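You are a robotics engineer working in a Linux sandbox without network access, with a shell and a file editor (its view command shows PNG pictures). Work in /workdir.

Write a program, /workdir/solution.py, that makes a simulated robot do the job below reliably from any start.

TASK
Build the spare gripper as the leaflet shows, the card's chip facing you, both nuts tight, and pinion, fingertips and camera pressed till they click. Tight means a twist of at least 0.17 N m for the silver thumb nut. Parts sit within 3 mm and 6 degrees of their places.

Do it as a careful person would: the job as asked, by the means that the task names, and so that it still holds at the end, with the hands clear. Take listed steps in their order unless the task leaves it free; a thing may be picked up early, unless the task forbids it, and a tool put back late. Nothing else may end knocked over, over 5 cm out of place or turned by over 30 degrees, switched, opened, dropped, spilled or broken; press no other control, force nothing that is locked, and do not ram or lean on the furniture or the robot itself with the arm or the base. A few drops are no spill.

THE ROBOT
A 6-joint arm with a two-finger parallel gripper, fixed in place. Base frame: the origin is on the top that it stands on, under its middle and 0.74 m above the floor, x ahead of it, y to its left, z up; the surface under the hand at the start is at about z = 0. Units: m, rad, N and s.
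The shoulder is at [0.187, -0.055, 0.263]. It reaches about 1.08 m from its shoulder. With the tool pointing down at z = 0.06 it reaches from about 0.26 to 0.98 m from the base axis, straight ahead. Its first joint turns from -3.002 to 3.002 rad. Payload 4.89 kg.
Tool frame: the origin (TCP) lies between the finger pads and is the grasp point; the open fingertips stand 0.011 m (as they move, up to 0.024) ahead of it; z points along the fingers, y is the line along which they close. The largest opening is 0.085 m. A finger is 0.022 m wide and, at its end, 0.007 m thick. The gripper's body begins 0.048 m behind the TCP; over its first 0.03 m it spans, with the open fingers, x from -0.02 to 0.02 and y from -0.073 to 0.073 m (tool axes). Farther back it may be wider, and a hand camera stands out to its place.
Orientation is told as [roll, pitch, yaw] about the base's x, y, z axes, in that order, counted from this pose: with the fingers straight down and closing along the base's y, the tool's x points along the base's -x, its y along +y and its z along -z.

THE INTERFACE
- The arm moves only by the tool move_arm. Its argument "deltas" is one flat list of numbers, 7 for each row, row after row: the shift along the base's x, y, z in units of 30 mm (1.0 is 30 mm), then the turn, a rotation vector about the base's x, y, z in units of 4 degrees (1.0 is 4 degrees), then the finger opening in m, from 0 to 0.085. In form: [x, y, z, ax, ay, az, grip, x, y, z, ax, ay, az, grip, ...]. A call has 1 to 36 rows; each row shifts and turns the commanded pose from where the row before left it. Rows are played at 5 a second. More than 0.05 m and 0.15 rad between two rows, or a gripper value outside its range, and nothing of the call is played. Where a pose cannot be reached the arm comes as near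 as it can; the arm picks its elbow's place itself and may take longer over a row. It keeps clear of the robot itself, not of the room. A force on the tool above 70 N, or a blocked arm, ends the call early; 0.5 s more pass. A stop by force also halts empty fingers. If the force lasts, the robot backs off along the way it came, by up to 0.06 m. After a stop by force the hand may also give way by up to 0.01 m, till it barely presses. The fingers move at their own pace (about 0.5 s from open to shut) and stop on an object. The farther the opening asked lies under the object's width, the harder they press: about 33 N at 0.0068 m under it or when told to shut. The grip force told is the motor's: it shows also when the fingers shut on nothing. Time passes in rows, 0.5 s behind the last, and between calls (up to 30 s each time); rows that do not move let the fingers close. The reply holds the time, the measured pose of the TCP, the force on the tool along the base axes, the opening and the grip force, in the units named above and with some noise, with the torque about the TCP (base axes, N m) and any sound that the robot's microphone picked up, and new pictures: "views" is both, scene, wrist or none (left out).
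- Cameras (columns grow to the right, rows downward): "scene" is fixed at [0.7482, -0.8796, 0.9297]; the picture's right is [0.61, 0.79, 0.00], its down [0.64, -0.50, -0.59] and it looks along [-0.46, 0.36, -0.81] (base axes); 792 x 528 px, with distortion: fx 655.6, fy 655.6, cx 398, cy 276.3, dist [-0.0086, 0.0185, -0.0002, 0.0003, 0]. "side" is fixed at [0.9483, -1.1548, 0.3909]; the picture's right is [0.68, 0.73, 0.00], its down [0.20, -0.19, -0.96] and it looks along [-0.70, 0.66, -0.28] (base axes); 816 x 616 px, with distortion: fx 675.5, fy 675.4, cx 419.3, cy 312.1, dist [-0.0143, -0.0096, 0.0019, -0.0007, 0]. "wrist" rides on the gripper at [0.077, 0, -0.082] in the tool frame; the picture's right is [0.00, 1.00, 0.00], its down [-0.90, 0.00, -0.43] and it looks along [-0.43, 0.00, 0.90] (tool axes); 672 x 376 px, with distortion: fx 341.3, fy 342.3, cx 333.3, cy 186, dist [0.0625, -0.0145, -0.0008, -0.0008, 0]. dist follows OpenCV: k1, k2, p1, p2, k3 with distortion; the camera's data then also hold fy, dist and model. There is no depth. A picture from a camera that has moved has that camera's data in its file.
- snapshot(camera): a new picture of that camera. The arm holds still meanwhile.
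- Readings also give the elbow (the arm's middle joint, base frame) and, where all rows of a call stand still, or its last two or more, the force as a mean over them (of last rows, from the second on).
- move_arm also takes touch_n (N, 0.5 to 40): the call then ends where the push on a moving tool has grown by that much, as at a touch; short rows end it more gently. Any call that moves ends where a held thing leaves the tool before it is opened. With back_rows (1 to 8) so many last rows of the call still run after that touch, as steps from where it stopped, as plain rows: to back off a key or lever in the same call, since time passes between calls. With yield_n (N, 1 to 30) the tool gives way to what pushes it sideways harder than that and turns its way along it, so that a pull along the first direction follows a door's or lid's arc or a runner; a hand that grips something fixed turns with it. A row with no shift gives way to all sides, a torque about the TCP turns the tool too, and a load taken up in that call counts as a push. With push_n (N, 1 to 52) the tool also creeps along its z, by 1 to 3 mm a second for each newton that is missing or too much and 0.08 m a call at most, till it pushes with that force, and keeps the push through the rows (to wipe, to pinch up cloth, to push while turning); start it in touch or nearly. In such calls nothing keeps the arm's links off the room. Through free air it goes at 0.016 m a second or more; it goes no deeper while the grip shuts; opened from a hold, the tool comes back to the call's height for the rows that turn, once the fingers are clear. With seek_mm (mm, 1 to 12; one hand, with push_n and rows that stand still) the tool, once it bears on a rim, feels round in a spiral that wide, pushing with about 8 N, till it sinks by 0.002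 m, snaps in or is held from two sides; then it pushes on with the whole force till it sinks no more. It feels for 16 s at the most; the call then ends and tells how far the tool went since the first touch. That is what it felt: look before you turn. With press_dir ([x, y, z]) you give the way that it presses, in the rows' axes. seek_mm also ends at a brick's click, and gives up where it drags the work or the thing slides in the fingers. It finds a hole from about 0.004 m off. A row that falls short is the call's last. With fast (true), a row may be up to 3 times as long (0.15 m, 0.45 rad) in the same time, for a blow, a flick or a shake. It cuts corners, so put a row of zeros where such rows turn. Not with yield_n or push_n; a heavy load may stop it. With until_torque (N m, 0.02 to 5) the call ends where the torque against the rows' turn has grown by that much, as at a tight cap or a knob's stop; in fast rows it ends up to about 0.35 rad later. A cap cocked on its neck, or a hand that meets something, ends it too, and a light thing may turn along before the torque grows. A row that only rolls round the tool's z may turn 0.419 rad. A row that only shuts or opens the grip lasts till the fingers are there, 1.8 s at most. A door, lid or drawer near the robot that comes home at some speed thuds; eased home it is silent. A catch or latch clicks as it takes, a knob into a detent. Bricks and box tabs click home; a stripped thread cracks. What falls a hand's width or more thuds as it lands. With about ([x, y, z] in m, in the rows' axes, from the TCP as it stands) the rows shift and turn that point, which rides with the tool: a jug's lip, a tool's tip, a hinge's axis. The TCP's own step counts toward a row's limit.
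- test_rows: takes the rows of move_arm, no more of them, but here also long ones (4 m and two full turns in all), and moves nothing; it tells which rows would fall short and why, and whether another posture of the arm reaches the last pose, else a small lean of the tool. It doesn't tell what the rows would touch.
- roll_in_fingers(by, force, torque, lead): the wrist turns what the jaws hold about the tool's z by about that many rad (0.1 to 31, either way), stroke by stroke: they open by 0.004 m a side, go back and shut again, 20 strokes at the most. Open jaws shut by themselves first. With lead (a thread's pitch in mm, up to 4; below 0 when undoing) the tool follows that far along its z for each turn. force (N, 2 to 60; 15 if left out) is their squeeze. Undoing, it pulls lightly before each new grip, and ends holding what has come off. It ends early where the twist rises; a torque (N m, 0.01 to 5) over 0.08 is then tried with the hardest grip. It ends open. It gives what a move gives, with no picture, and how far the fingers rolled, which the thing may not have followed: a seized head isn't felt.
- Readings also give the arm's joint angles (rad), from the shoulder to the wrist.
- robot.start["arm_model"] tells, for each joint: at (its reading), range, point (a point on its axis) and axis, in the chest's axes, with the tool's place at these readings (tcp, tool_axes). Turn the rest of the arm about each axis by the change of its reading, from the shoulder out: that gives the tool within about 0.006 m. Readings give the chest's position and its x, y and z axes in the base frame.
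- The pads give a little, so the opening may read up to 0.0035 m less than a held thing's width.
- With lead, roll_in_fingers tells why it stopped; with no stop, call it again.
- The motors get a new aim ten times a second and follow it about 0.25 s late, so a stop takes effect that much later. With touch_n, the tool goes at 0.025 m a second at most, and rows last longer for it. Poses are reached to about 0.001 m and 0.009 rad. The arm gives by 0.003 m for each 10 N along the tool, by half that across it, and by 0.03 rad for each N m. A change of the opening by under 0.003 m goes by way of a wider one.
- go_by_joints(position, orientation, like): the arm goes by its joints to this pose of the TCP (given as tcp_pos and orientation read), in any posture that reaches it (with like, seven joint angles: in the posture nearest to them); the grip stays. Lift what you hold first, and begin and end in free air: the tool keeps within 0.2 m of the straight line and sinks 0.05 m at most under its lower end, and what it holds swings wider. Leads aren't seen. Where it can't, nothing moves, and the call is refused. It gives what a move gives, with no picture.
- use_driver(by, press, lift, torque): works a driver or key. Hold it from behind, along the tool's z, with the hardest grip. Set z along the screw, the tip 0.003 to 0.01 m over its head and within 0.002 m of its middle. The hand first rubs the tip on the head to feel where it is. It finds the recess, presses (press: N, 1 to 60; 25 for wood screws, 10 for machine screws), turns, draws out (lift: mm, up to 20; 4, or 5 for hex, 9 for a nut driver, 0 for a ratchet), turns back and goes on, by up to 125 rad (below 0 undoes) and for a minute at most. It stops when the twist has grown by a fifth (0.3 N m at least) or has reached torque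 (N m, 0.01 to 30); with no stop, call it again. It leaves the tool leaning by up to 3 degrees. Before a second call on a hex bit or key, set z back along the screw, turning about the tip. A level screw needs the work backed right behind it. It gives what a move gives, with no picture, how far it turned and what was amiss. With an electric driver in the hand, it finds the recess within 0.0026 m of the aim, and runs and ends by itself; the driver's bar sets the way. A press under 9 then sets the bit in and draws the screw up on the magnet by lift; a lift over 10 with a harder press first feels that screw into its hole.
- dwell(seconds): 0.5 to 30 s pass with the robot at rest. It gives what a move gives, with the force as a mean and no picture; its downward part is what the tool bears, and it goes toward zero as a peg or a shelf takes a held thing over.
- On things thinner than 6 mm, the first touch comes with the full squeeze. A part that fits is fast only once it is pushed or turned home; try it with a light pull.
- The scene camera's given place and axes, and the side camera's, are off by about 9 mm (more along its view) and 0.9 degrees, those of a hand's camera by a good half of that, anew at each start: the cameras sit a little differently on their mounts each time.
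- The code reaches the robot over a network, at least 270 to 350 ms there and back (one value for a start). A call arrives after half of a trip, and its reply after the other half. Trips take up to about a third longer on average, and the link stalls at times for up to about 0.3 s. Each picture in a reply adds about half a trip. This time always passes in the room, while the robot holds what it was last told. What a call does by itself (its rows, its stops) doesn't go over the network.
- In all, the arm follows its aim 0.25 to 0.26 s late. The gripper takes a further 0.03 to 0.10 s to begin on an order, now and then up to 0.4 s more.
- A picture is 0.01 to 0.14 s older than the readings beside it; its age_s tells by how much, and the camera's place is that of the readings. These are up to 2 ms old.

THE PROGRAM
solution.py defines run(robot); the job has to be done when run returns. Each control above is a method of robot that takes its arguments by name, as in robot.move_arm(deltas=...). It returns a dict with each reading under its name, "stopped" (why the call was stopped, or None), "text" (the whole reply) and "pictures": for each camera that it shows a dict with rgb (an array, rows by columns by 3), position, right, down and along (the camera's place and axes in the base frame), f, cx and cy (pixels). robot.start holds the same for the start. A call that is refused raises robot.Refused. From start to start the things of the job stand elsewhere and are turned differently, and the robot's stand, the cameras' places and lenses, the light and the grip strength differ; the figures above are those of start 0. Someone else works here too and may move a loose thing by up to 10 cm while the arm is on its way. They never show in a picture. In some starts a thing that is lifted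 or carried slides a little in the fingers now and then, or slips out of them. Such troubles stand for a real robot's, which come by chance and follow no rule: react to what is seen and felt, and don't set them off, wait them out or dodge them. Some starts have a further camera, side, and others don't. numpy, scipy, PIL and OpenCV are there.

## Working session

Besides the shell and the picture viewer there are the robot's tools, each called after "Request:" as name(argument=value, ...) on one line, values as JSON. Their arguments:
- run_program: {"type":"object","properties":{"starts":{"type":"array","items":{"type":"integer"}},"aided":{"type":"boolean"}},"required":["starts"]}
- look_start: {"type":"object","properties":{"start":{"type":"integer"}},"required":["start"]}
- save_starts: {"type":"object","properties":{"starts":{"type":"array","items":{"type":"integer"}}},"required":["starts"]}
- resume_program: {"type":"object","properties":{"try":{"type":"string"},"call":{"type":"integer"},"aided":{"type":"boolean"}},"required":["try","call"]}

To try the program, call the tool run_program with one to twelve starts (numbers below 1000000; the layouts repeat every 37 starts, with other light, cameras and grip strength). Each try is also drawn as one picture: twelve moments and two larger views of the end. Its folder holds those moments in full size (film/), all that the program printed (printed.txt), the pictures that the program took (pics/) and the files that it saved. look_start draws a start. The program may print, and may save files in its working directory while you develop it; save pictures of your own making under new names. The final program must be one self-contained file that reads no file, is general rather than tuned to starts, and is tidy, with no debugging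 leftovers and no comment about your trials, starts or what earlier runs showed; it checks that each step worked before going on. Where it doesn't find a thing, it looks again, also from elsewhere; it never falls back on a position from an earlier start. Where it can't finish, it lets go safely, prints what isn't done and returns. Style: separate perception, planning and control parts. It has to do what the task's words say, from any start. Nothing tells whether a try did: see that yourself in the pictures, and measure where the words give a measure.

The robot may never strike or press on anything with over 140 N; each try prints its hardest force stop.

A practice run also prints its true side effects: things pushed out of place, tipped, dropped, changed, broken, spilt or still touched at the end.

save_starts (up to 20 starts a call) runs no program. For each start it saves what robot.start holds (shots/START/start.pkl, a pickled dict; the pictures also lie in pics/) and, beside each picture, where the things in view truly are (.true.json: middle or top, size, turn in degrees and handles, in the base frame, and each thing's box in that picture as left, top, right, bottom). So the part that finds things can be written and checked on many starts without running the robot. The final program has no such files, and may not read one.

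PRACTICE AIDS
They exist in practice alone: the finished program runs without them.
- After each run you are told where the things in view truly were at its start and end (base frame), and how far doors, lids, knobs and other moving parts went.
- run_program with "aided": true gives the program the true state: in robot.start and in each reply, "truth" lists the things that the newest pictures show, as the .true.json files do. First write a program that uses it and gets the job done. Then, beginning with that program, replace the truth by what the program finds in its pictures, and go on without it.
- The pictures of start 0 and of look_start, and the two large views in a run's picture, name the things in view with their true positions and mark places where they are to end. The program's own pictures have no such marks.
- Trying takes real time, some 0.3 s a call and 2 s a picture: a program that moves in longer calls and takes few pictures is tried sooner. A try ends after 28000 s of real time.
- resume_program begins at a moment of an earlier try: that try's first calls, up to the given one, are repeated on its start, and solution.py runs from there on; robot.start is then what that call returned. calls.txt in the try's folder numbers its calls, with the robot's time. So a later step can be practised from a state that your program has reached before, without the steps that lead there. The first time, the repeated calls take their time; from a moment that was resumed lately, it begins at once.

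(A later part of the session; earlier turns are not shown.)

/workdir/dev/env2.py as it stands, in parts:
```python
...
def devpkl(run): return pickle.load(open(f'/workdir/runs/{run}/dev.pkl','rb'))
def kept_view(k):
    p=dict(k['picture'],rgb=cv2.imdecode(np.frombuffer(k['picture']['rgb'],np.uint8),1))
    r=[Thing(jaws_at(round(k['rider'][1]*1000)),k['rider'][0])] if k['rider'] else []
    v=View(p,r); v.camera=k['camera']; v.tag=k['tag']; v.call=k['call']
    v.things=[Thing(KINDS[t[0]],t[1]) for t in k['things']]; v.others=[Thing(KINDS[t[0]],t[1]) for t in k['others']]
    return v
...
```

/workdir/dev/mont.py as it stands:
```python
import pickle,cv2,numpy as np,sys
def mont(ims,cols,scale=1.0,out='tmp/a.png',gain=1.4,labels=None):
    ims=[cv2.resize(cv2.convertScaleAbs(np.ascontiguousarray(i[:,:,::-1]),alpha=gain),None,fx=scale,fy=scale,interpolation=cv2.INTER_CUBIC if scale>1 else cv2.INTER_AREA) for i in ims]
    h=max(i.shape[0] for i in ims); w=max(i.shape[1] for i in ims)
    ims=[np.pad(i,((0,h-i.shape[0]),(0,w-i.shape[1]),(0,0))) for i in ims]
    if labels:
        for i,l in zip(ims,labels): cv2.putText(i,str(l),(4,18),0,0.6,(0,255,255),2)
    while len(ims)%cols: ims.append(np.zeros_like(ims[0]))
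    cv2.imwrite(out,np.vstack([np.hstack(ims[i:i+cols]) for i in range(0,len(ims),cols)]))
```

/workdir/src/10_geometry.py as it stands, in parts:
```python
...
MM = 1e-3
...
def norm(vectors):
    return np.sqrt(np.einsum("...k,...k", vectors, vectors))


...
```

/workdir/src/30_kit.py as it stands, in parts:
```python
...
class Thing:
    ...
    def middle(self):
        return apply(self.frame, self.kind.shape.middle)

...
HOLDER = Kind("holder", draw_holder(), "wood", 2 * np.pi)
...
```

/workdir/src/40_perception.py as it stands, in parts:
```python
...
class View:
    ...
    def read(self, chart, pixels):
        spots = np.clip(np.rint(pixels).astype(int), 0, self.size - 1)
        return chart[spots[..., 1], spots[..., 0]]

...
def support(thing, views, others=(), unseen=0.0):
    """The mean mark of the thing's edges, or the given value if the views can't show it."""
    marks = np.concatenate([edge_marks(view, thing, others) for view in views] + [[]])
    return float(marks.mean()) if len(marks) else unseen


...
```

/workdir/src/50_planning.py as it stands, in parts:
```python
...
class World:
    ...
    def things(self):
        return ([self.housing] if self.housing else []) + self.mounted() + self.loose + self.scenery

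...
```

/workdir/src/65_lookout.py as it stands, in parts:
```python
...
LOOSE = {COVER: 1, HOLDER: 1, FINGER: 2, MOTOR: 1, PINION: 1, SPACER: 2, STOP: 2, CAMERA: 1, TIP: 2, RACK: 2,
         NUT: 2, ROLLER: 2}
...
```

```bash
cd /workdir && export OMP_NUM_THREADS=1 OPENBLAS_NUM_THREADS=1 && cp -r src tmp/src_v3 && cat > tmp/l3.py <<'E'
exec(open('dev/env2.py').read())
import os,collections
res=[]
for run in [r for r in sorted(os.listdir('runs')) if r.startswith(('021','025')) and os.path.exists(f'runs/{r}/dev.pkl')]:
    ks=devpkl(run)['kept']; groups=[]
    for i,k in enumerate(ks):
        if k['tag']=='search':
            if i and ks[i-1]['tag']=='search' and np.allclose(ks[i-1]['things'][0][1],k['things'][0][1]) and len(groups[-1])>1 or (i and ks[i-1]['tag']=='search' and i>1 and ks[i-2]['tag']=='search'): groups[-1].append(k)
            else: groups.append([k])
    for g in groups:
        vs=[kept_view(k) for k in g[:3]]; things=vs[0].others
        for t in things:
            if t.kind in LOOSE and t.kind is not HOLDER and t.frame[2,3]<0.03:
                s=support(t,vs,things,None)
                if s is not None: res.append((round(s,2),run,g[0]['call'],len(vs),t.kind.name,np.round(t.middle[:2]/MM).tolist(),round(norm((t.middle-vs[0].things[0].frame[:3,3])[:2])/MM)))
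res.sort(); print(len(res))
for r in res[:28]: print(r)
print([r for r in res if r[1]=='025_start28' and r[4]=='fingertip'][:6])
E
timeout 570 python3 tmp/l3.py; awk '$1>=54 && $1<=71' runs/025_start25/trace.txt | cut -c1-160
```

```text
353
(0.0, '025_start25', 289, 3, 'cover', [329.0, -729.0], 306)
(0.0, '025_start27', 317, 1, 'rack', [253.0, -697.0], 273)
(0.01, '021_start29', 124, 3, 'end stop', [412.0, -191.0], 330)
(0.02, '021_start29', 124, 3, 'rack', [246.0, -777.0], 288)
(0.08, '025_start28', 249, 1, 'fingertip', [287.0, -241.0], 189)
(0.1, '021_start29', 45, 1, 'rack', [246.0, -777.0], 311)
(0.11, '021_start29', 80, 1, 'rack', [246.0, -777.0], 311)
(0.12, '025_start28', 174, 3, 'fingertip', [287.0, -241.0], 64)
(0.13, '025_start28', 201, 1, 'fingertip', [287.0, -241.0], 64)
(0.16, '021_start29', 122, 1, 'rack', [246.0, -777.0], 288)
(0.17, '025_start28', 172, 1, 'fingertip', [287.0, -241.0], 64)
(0.18, '025_start28', 203, 3, 'fingertip', [287.0, -241.0], 64)
(0.27, '025_start27', 195, 1, 'rack', [253.0, -697.0], 72)
(0.28, '025_start30', 429, 1, 'roller', [325.0, -765.0], 294)
(0.29, '021_start29', 45, 1, 'spacer', [421.0, -738.0], 252)
(0.29, '025_start30', 194, 1, 'roller', [325.0, -765.0], 294)
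(0.29, '025_start31', 84, 1, 'rack', [253.0, -718.0], 177)
(0.3, '021_start29', 124, 3, 'spacer', [421.0, -738.0], 290)
(0.31, '021_start29', 124, 3, 'cover', [344.0, -694.0], 217)
(0.31, '025_start30', 224, 1, 'roller', [325.0, -765.0], 294)
(0.31, '025_start30', 372, 1, 'roller', [325.0, -765.0], 294)
(0.35, '025_start30', 46, 1, 'roller', [325.0, -765.0], 61)
(0.38, '021_start29', 80, 1, 'spacer', [421.0, -738.0], 252)
(0.39, '025_start25', 289, 3, 'motor', [341.0, -609.0], 195)
(0.41, '025_start28', 203, 3, 'rack', [246.0, -735.0], 434)
(0.44, '021_start29', 45, 1, 'cover', [344.0, -694.0], 204)
(0.44, '025_start28', 203, 3, 'rack', [111.0, -660.0], 403)
(0.48, '021_start29', 122, 1, 'cover', [344.0, -694.0], 217)
[(0.08, '025_start28', 249, 1, 'fingertip', [287.0, -241.0], 189), (0.12, '025_start28', 174, 3, 'fingertip', [287.0, -241.0], 64), (0.13, '025_start28', 201, 1, 'fingertip', [287.0, -241.0], 64), (0.17, '025_start28', 172, 1, 'fingertip', [287.0, -241.0], 64), (0.18, '025_start28', 203, 3, 'fingertip', [287.0, -241.0], 64), (0.66, '025_start28', 174, 3, 'fingertip', [339.0, -374.0], 80)]
  54   examine rack [231.7 -625.0 15.3] [0.00 0.00 1.0] [[[231.7 -624.8 15.3] [0.00 -0.00 1.0] 0.81]]
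  55 left rack pick [231.7 -624.8 15.3] w 11.60 yaw -44.37 lean 0.00 1.10 0.49
  58   sight [-0.38 0.15 -0.00] 0.75
  59   sight [-1.0 0.62 -0.00] 0.09
  59 LOST [231.3 -624.7 15.3]
  70   examine rack [216.3 -650.8 15.3] [-0.00 -0.00 1.0] [[[216.3 -650.8 15.3] [0.00 0.00 1.0] 0.77]]
  71 left rack pick [136.6 -729.9 15.3] w 11.60 yaw -162.87 lean 0.00 1.10 0.47
```

```bash
cd /workdir; wc -l src/*; cat src/10_geometry.py src/20_shape.py
```

```text
   102 src/10_geometry.py
   155 src/20_shape.py
   191 src/30_kit.py
   475 src/40_perception.py
   501 src/50_planning.py
   195 src/60_arm.py
   155 src/65_lookout.py
   368 src/70_job.py
  2142 total
"""Builds the spare gripper as its leaflet shows.

The file has five parts: geometry, the shapes of the kit, perception, planning and control.
Lengths are in metres and angles in radians, except in the drawings of the shapes (millimetres).
A pose is a 4 x 4 matrix.
"""
import heapq
import itertools
import re
from dataclasses import dataclass, field, replace
from functools import cached_property, lru_cache, partial

import cv2
import numpy as np
from scipy.spatial import ConvexHull
from scipy.spatial.distance import cdist
from scipy.spatial.transform import Rotation

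# ======================================================================================
# Geometry
# ======================================================================================

MM = 1e-3
DEG = np.pi / 180


def pose(position=(0, 0, 0), turn=(0, 0, 0)):
    """The pose with this position and this rotation vector."""
    result = np.eye(4)
    result[:3, :3] = cv2.Rodrigues(np.array(turn, float))[0]
    result[:3, 3] = position
    return result


def upright(x, y, z=0.0, yaw=0.0):
    return pose((x, y, z), (0, 0, yaw))


def inverse(frame):
    result = np.eye(4)
    result[:3, :3] = frame[:3, :3].T
    result[:3, 3] = -frame[:3, :3].T @ frame[:3, 3]
    return result


def apply(frame, points):
    return np.asarray(points, float) @ frame[:3, :3].T + frame[:3, 3]


def shifted(frame, shift):
    result = frame.copy()
    result[:3, 3] += shift
    return result


def raised(frame, height):
    return shifted(frame, (0, 0, height))


def turn_between(start, end):
    """The rotation vector, in the outer axes, that takes one pose's axes to another's."""
    return Rotation.from_matrix(end[:3, :3] @ start[:3, :3].T).as_rotvec()


def alike(first, second, way, turn):
    return norm(first[:3, 3] - second[:3, 3]) < way and norm(turn_between(first, second)) < turn


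def yaw_of(frame):
    return float(np.arctan2(-frame[0, 1], frame[1, 1]))


def slant_of(frame):
    """How far a thing's z is from pointing up."""
    return float(np.arccos(np.clip(frame[2, 2], -1, 1)))


def lean_of(tool):
    """How far the fingers are from pointing down."""
    return np.pi - slant_of(tool)


def wrap(angle, period=2 * np.pi):
    return (angle + period / 2) % period - period / 2


def norm(vectors):
    return np.sqrt(np.einsum("...k,...k", vectors, vectors))


def unit(vectors):
    return vectors / np.maximum(norm(vectors)[..., None], 1e-12)


FINGERS_DOWN = pose(turn=(0, np.pi, 0))


def tool_pose(position, yaw=0.0, pitch=0.0):
    """Fingers down, closing along the base's y at yaw 0; pitch leans them about that line."""
    return upright(*position, yaw) @ pose(turn=(0, pitch, 0)) @ FINGERS_DOWN


# ======================================================================================
# Shapes: unions of convex solids, with the edges that a camera can see of them
# ======================================================================================

@dataclass
class Solid:
    corners: np.ndarray
    colour: str
    edges: list = field(default_factory=list)
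    cylinder: tuple = None

    def planes(self):
        return np.unique(np.round(ConvexHull(self.corners).equations, 7), axis=0)


def loft(lower, upper, colour):
    """The solid between two polygons whose corners correspond."""
    lower, upper = np.array(lower, float) * MM, np.array(upper, float) * MM
    edges = []
    for i in range(len(lower)):
        edges += [(lower[i - 1], lower[i]), (upper[i - 1], upper[i]), (lower[i], upper[i])]
    return Solid(np.vstack([lower, upper]), colour, edges)


def rectangle(x, y, length, width, z):
    return [(x + a * length / 2, y + b * width / 2, z) for a, b in ((-1, -1), (1, -1), (1, 1), (-1, 1))]


def box(x, y, length, width, bottom, top, colour):
    return loft(rectangle(x, y, length, width, bottom), rectangle(x, y, length, width, top), colour)


def circle(x, y, diameter, z, sides=16):
    angles = (np.arange(sides) + 0.5) * 2 * np.pi / sides
    return np.c_[x + diameter / 2 * np.cos(angles), y + diameter / 2 * np.sin(angles), np.full(sides, z)]


def cylinder(x, y, diameter, bottom, top, colour):
    corners = np.vstack([circle(x, y, diameter, bottom), circle(x, y, diameter, top)])
    return Solid(corners * MM, colour, cylinder=tuple(np.array([x, y, diameter / 2, bottom, top]) * MM))


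class Shape:
    """Solids, and outlines on their faces (the rims of holes), sampled for matching with pictures."""

    def __init__(self, solids, outlines=(), spacing=1.5):
        self.solids = solids
        self.spacing = spacing * MM
        self.corners = np.vstack([solid.corners for solid in solids])
        self.low, self.high = self.corners.min(0), self.corners.max(0)
        self.middle = (self.low + self.high) / 2
        self.radius = norm(self.corners - self.middle).max()
        self._stack_planes()
        self._sample_edges([np.array(outline, float) * MM for outline in outlines])

    def _stack_planes(self):
        planes = [solid.planes() for solid in self.solids]
        self.planes = np.zeros((len(planes), max(map(len, planes)), 4), np.float32)
        self.planes[:, :, 3] = -1
        for i, rows in enumerate(planes):
            self.planes[i, :len(rows)] = rows

    def _steps(self, length, least=1):
        count = max(least, int(length / self.spacing))
        return (np.arange(count) + 0.5) / count

    def _line(self, start, end):
        along = self._steps(norm(end - start))[:, None]
        return np.c_[start + along * (end - start), np.tile(unit(end - start), (len(along), 1))]

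    def _ring(self, x, y, radius, z):
        angles = self._steps(2 * np.pi * radius, 12) * 2 * np.pi
        cos, sin, zero = np.cos(angles), np.sin(angles), 0 * angles
        return np.c_[x + radius * cos, y + radius * sin, z + zero, -sin, cos, zero]

    def _sample_edges(self, outlines):
        samples = [self._line(outline[i - 1], outline[i]) for outline in outlines for i in range(len(outline))]
        flanks = []
        for solid in self.solids:
            for start, end in solid.edges:
                line = self._line(start, end)
                samples.append(line[self._is_crease(line[:, :3], line[:, 3:])])
            if solid.cylinder:
                x, y, radius, bottom, top = solid.cylinder
                samples += [self._ring(x, y, radius, z) for z in (bottom, top)]
                heights = bottom + self._steps(top - bottom) * (top - bottom)
                flanks += [(x, y, z, side * radius) for z in heights for side in (-1, 1)]
        self.edge_points, self.edge_tangents = np.hsplit(np.vstack(samples), 2)
        self.flanks = np.array(flanks).reshape(-1, 4)
        self.surface_points = np.vstack([self.corners, self.edge_points, self.flanks[::4, :3]])
        self.sparse_points = np.vstack([self.corners, self.edge_points[::max(1, round(6 * MM / self.spacing))]])

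    @cached_property
    def centre(self):
        """Its centre of mass."""
        volumes = [ConvexHull(solid.corners).volume for solid in self.solids]
        return np.average([solid.corners.mean(0) for solid in self.solids], axis=0, weights=volumes)

    def steady_faces(self, jolt=9 * DEG):
        """The planes of its hull on which it stays lying, even when it is tipped by the jolt."""
        planes = ConvexHull(self.corners).equations
        normals, offsets = planes[:, :3], planes[:, 3]
        depths = -(normals @ self.centre + offsets)[:, None]
        sines = np.sqrt(np.maximum(0, 1 - (normals @ normals.T) ** 2))
        overhangs = (self.centre + depths * normals) @ normals.T + offsets + np.tan(jolt) * depths * sines
        return planes[overhangs.max(1) < 1e-6]

    def _heights(self, points):
        """The height of each point over each face of each solid."""
        normals = self.planes[:, :, :3].reshape(-1, 3)
        heights = points.astype(np.float32) @ normals.T
        return heights.reshape((len(points),) + self.planes.shape[:2]) + self.planes[:, :, 3]

    def distance(self, points):
        """How far, at least, each point lies outside the shape (below zero: inside)."""
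        return self._heights(points).max(2).min(1)

    def _is_crease(self, points, tangents):
        """False where an edge is buried or runs flush between two solids."""
        first = unit(np.cross(tangents, (0.31, 0.52, 0.8)))
        second = np.cross(tangents, first)
        angles = (np.arange(36) * np.pi / 18)[:, None, None]
        probes = points + 0.2 * MM * (np.cos(angles) * first + np.sin(angles) * second)
        inside = (self.distance(probes.reshape(-1, 3)) < 0).reshape(36, -1).sum(0)
        return (abs(inside - 18) > 1) & (inside < 35)

    def _passages(self, points, ends, margin):
        """Where lines from the points (0) through the ends (1) enter and leave each solid, grown by the margin."""
        start = self._heights(points) - np.float32(margin)
        rate = self._heights(ends) - np.float32(margin) - start
        crossing = -start / np.where(abs(rate) < 1e-9, np.float32(1e-9), rate)
        return np.where(rate <= -1e-9, crossing, 0).max(2), np.where(rate > -1e-9, crossing, 1).min(2)

    def hides(self, points, eye, margin=-0.15 * MM):
        """Which of the points the shape, grown by the margin, hides from the eye (all in its frame)."""
        enter, leave = self._passages(points, eye[None], margin)
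        return (np.maximum(enter, 0) < np.minimum(leave, 1)).any(1)

    def way_out(self, points, direction, margin):
        """How far the points must go in a direction till the shape, grown by the margin, lies behind them all."""
        enter, leave = self._passages(points, points + direction, margin)
        return float(leave[np.maximum(enter, 0) < leave].max(initial=0.0))

    def edges(self, eye):
        """Points and tangents of all edges, with the cylinders' flanks as the eye sees them."""
        centres, radii = self.flanks[:, :3], self.flanks[:, 3:]
        toward = (eye - centres) * (1, 1, 0)
        reach = np.maximum(norm(toward)[:, None], abs(radii) + 1e-6)
        toward = toward / reach
        across = np.cross((0, 0, 1), toward)
        flanks = centres + radii ** 2 / reach * toward + radii * np.sqrt(1 - (radii / reach) ** 2) * across
        upward = np.tile((0.0, 0.0, 1.0), (len(flanks), 1))
        return np.vstack([self.edge_points, flanks]), np.vstack([self.edge_tangents, upward])
```

```bash
cd /workdir; cat src/30_kit.py
```

```text
# ======================================================================================
# The kit: each thing stands on z = 0 of its own frame, as it does on the bench
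# ======================================================================================

@dataclass(eq=False)
class Kind:
    name: str
    shape: Shape
    colour: str
    period: float  # the turn about its z after which it is the same again; 0 for a round thing
    reversible: bool = False  # the same when upside down
    stands: bool = True  # steady when set upright on the bench

    @cached_property
    def rests(self):
        """The ways in which it can lie on a level plane through the origin; the first is upright."""
        downs = [(0, 0, -1), (1, 0, 0)]
        downs += [(0, 1, 0)] if self.period > 0 else []
        downs += [(-1, 0, 0), (0, -1, 0)] if self.period > np.pi else []
        downs += [] if self.reversible else [(0, 0, 1)]
        faces = self.shape.steady_faces()
        found = [np.eye(4)]
        for down in downs[1:]:
            face = faces[np.argmax(faces[:, :3] @ down)]
            if face[:3] @ down > 0.8:
                turn = Rotation.align_vectors([(0, 0, -1)], [face[:3]])[0]
                found.append(pose((0, 0, -face[3]), turn.as_rotvec()))
        return found


@dataclass(eq=False)
class Thing:
    kind: Kind
    frame: np.ndarray

    @property
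    def middle(self):
        return apply(self.frame, self.kind.shape.middle)

    @property
    def corners(self):
        return apply(self.frame, self.kind.shape.corners)

    def at(self, frame):
        return Thing(self.kind, frame)

    def distance(self, points):
        return self.kind.shape.distance(apply(inverse(self.frame), points))

    def apart_from(self, things):
        """The things, without this one or another estimate of it."""
        return [other for other in things if other.kind is not self.kind or norm(other.middle - self.middle) > 7 * MM]


def draw_housing():
    """x points to the front, y along the racks."""
    solids = [box(0, 0, 97.1, 138.4, 0, 7.3, "silver"), box(3, 0, 130, 47.8, 26.6, 33.2, "dark"),
              cylinder(0, 0, 33, 33.2, 43.3, "dark"), box(56.2, 0, 18.4, 30.5, 33.2, 51.5, "dark"),
              box(-54, 0, 10, 44.9, 33.2, 48.45, "dark")]
    for side in (-1, 1):
        solids += [box(0, side * 59.05, 55.6, 73.5, 26.1, 61.5, "dark"),
                   box(side * 30.9, side * 35, 21.8, 21.6, 46.3, 61.5, "dark"),
                   box(0, side * 44, 24.7, 7.2, 61.5, 65.3, "dark"),
                   cylinder(0, side * 30, 5.5, 61.5, 92.75, "silver"),
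                   cylinder(0, side * 87, 4.6, 61.5, 72, "silver"),
                   cylinder(side * 32, side * 35, 4.6, 61.5, 72, "silver")]
        for end in (-1, 1):
            solids += [cylinder(end * 40.3, side * 59.9, 9.3, 7.3, 11.9, "silver"),
                       box(end * 25.9, side * 64.05, 3.8, 27.5, 61.5, 65.4, "dark")]
    mouths = [circle(0, 0, 26.1, 43.3, 32), rectangle(56.2, 0, 9.5, 20.75, 51.5), rectangle(-54, 0, 2.5, 36.9, 48.45)]
    return Shape(solids, mouths, spacing=2.5)


def draw_sleeve(diameter, height, bore, colour):
    return Shape([cylinder(0, 0, diameter, 0, height, colour)], [circle(0, 0, bore, z) for z in (0, height)], 1.0)


def draw_motor():
    return Shape([cylinder(0, 0, 24.6, 0, 15.5, "silver"), cylinder(0, 0, 24.6, 15.5, 27.5, "brass"),
                  cylinder(0, 0, 3.8, 27.5, 36.3, "silver")])


def draw_rack():
    return Shape([box(-57, -0.2, 19.85, 34.4, 0, 14.6, "white"), box(9.9, -12.6, 113.9, 9.65, 0, 9.6, "white"),
                  box(-56.9, 5.5, 11.6, 11.3, 14.6, 30.6, "white")])


def draw_cover():
    holes = [circle(x, 0, 7.2, z) for x in (-30, 30) for z in (0, 7.7)]
    return Shape([box(0, 0, 91.7, 55.7, 0, 7.7, "teal")], holes, spacing=2.0)


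def draw_nut():
    return Shape([cylinder(0, 0, 13.6, 0, 6.6, "silver"), cylinder(0, 0, 23.9, 6.6, 16.8, "silver")],
                 [circle(0, 0, 9.65, 16.8), circle(0, 0, 7.2, 0)], spacing=1.2)


def draw_bracket():
    return Shape([box(0, 0, 19.7, 7.8, 0, 59.2, "silver"), box(0, 0, 27.5, 17, 59.2, 63.4, "silver"),
                  box(0, 0, 15.4, 7.8, 63.4, 72.6, "silver")])


def draw_card():
    """The chip is on the side of -y."""
    return Shape([box(0, 0, 35.8, 1.6, 0, 45.7, "green"), box(0, -1.5, 14, 1.4, 16.4, 30.2, "dark")])


def draw_finger():
    """It leans toward +x."""
    profile = [(-15, 17), (5, 17), (14.85, 46.2), (14.85, 59.35), (-1.1, 59.35)]
    arm = loft(*([(x, y, z) for x, z in profile] for y in (-9.75, 9.75)), "orange")
    return Shape([box(-5, 0, 19.9, 19.5, 0, 17, "orange"), arm, box(6.95, 0, 7.6, 13.4, 59.35, 72.6, "orange")],
                 [rectangle(-5, 0, 12.6, 12.6, 0)])


def draw_fingertip():
    mouth, seam = rectangle(0, 0, 8.6, 14.6, 0), rectangle(0, 0, 15.7, 21.9, 14)
    return Shape([box(0, 0, 15.7, 21.9, 0, 23.15, "dark")], [mouth, seam], spacing=1.2)


def draw_camera():
    lenses = [cylinder(x, 0, 12.3, 28.1, 29.6, "silver") for x in (-10, 10)]
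    return Shape([box(0, 0, 32.3, 23.1, 0, 9, "dark"), box(0, 0, 38.8, 23.1, 9, 28.1, "dark")] + lenses,
                 [rectangle(0, 0, 16.6, 8.6, 0)])


def draw_holder():
    return Shape([box(0, 0, 140, 50, 0, 7.7, "wood"), box(-35, 0, 48.5, 12.1, 7.7, 23.5, "wood"),
                  box(40, 0, 32, 20, 7.7, 23.5, "wood")], spacing=2.0)


def draw_leaflet():
    """It leans back from its lower edge, toward -x."""
    profile = [(0, 0), (-150.5, 260.7), (-152.6, 259.5), (-2.8, 0)]
    return Shape([loft(*([(x, y, z) for x, z in profile] for y in (-211, 211)), "paper")], spacing=8.0)


def draw_base_plate():
    """The plate that the arm stands on, with the room that the robot keeps round it."""
    return Shape([box(20, -45, 270, 350, 66, 105, "dark")], spacing=4.0)


def draw_palm():
    """The robot's own palm, camera and wrist flange, in the tool's frame."""
    return Shape([box(0, 0, 40, 60, -72, -62, "dark"), box(0, 0, 75, 85, -150, -72, "dark"),
                  box(62, 0, 66, 34, -130, -72, "dark"), box(-50, 0, 30, 40, -140, -95, "dark")], spacing=6.0)


@lru_cache(maxsize=None)
def jaws_at(opening_mm):
    """The robot's own fingers and their links, in the tool's frame."""
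    pad, tip = opening_mm / 2, fingertip_lead(opening_mm * MM) / MM
    links = [((22, pad, pad + 7.5, tip), (22, pad, pad + 7.5, tip - 38)),
             ((15, pad + 6, pad + 13, tip - 4), (27, pad + 2, pad + 32, tip - 48)),
             ((39, pad + 1, pad + 14, tip - 39), (39, 6, 20, -78)),
             ((27, pad + 18, pad + 32, tip - 48), (27, 50, 69, -62 - 0.3 * opening_mm))]
    solids = [loft(*(rectangle(0, side * (inner + outer) / 2, width, outer - inner, z)
                     for width, inner, outer, z in ends), "dark") for ends in links for side in (-1, 1)]
    return Kind("jaws", Shape(solids, spacing=3.0), "dark", np.pi)


def fingertip_lead(opening):
    """How far the fingertips stand ahead of the TCP: each finger swings on a link."""
    return float(np.sqrt(0.0575 ** 2 - (opening / 2 - 0.0057) ** 2) - 0.033)


PALM = Kind("palm", draw_palm(), "dark", 2 * np.pi)
BASE_PLATE = Kind("base plate", draw_base_plate(), "dark", 2 * np.pi)
LEAFLET = Kind("leaflet", draw_leaflet(), "paper", 2 * np.pi)
HOUSING = Kind("housing", draw_housing(), "dark", 2 * np.pi)
HOLDER = Kind("holder", draw_holder(), "wood", 2 * np.pi)
MOTOR = Kind("motor", draw_motor(), "brass", 0)
PINION = Kind("pinion", draw_sleeve(23.5, 8.9, 4.35, "brass"), "brass", 0, reversible=True)
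SPACER = Kind("spacer", draw_sleeve(13.7, 11.4, 6.75, "blue"), "blue", 0, reversible=True)
ROLLER = Kind("roller", draw_sleeve(15.6, 8.3, 6.07, "silver"), "silver", 0, reversible=True)
STOP = Kind("end stop", draw_sleeve(13.85, 13.2, 5.75, "red"), "red", 0, reversible=True)
RACK = Kind("rack", draw_rack(), "white", 2 * np.pi)
COVER = Kind("cover", draw_cover(), "teal", np.pi, reversible=True)
NUT = Kind("thumb nut", draw_nut(), "silver", 0)
BRACKET = Kind("bracket", draw_bracket(), "silver", np.pi, stands=False)
CARD = Kind("card", draw_card(), "green", 2 * np.pi, stands=False)
FINGER = Kind("finger", draw_finger(), "orange", 2 * np.pi)
TIP = Kind("fingertip", draw_fingertip(), "dark", np.pi)
CAMERA = Kind("camera", draw_camera(), "dark", np.pi)
SLOTS = {CARD: (-35, 0, 8), BRACKET: (40, 0, 8)}  # where they stand in the holder


def in_slot(holder, kind):
    return Thing(kind, holder.frame @ pose(np.array(SLOTS[kind]) * MM))
```

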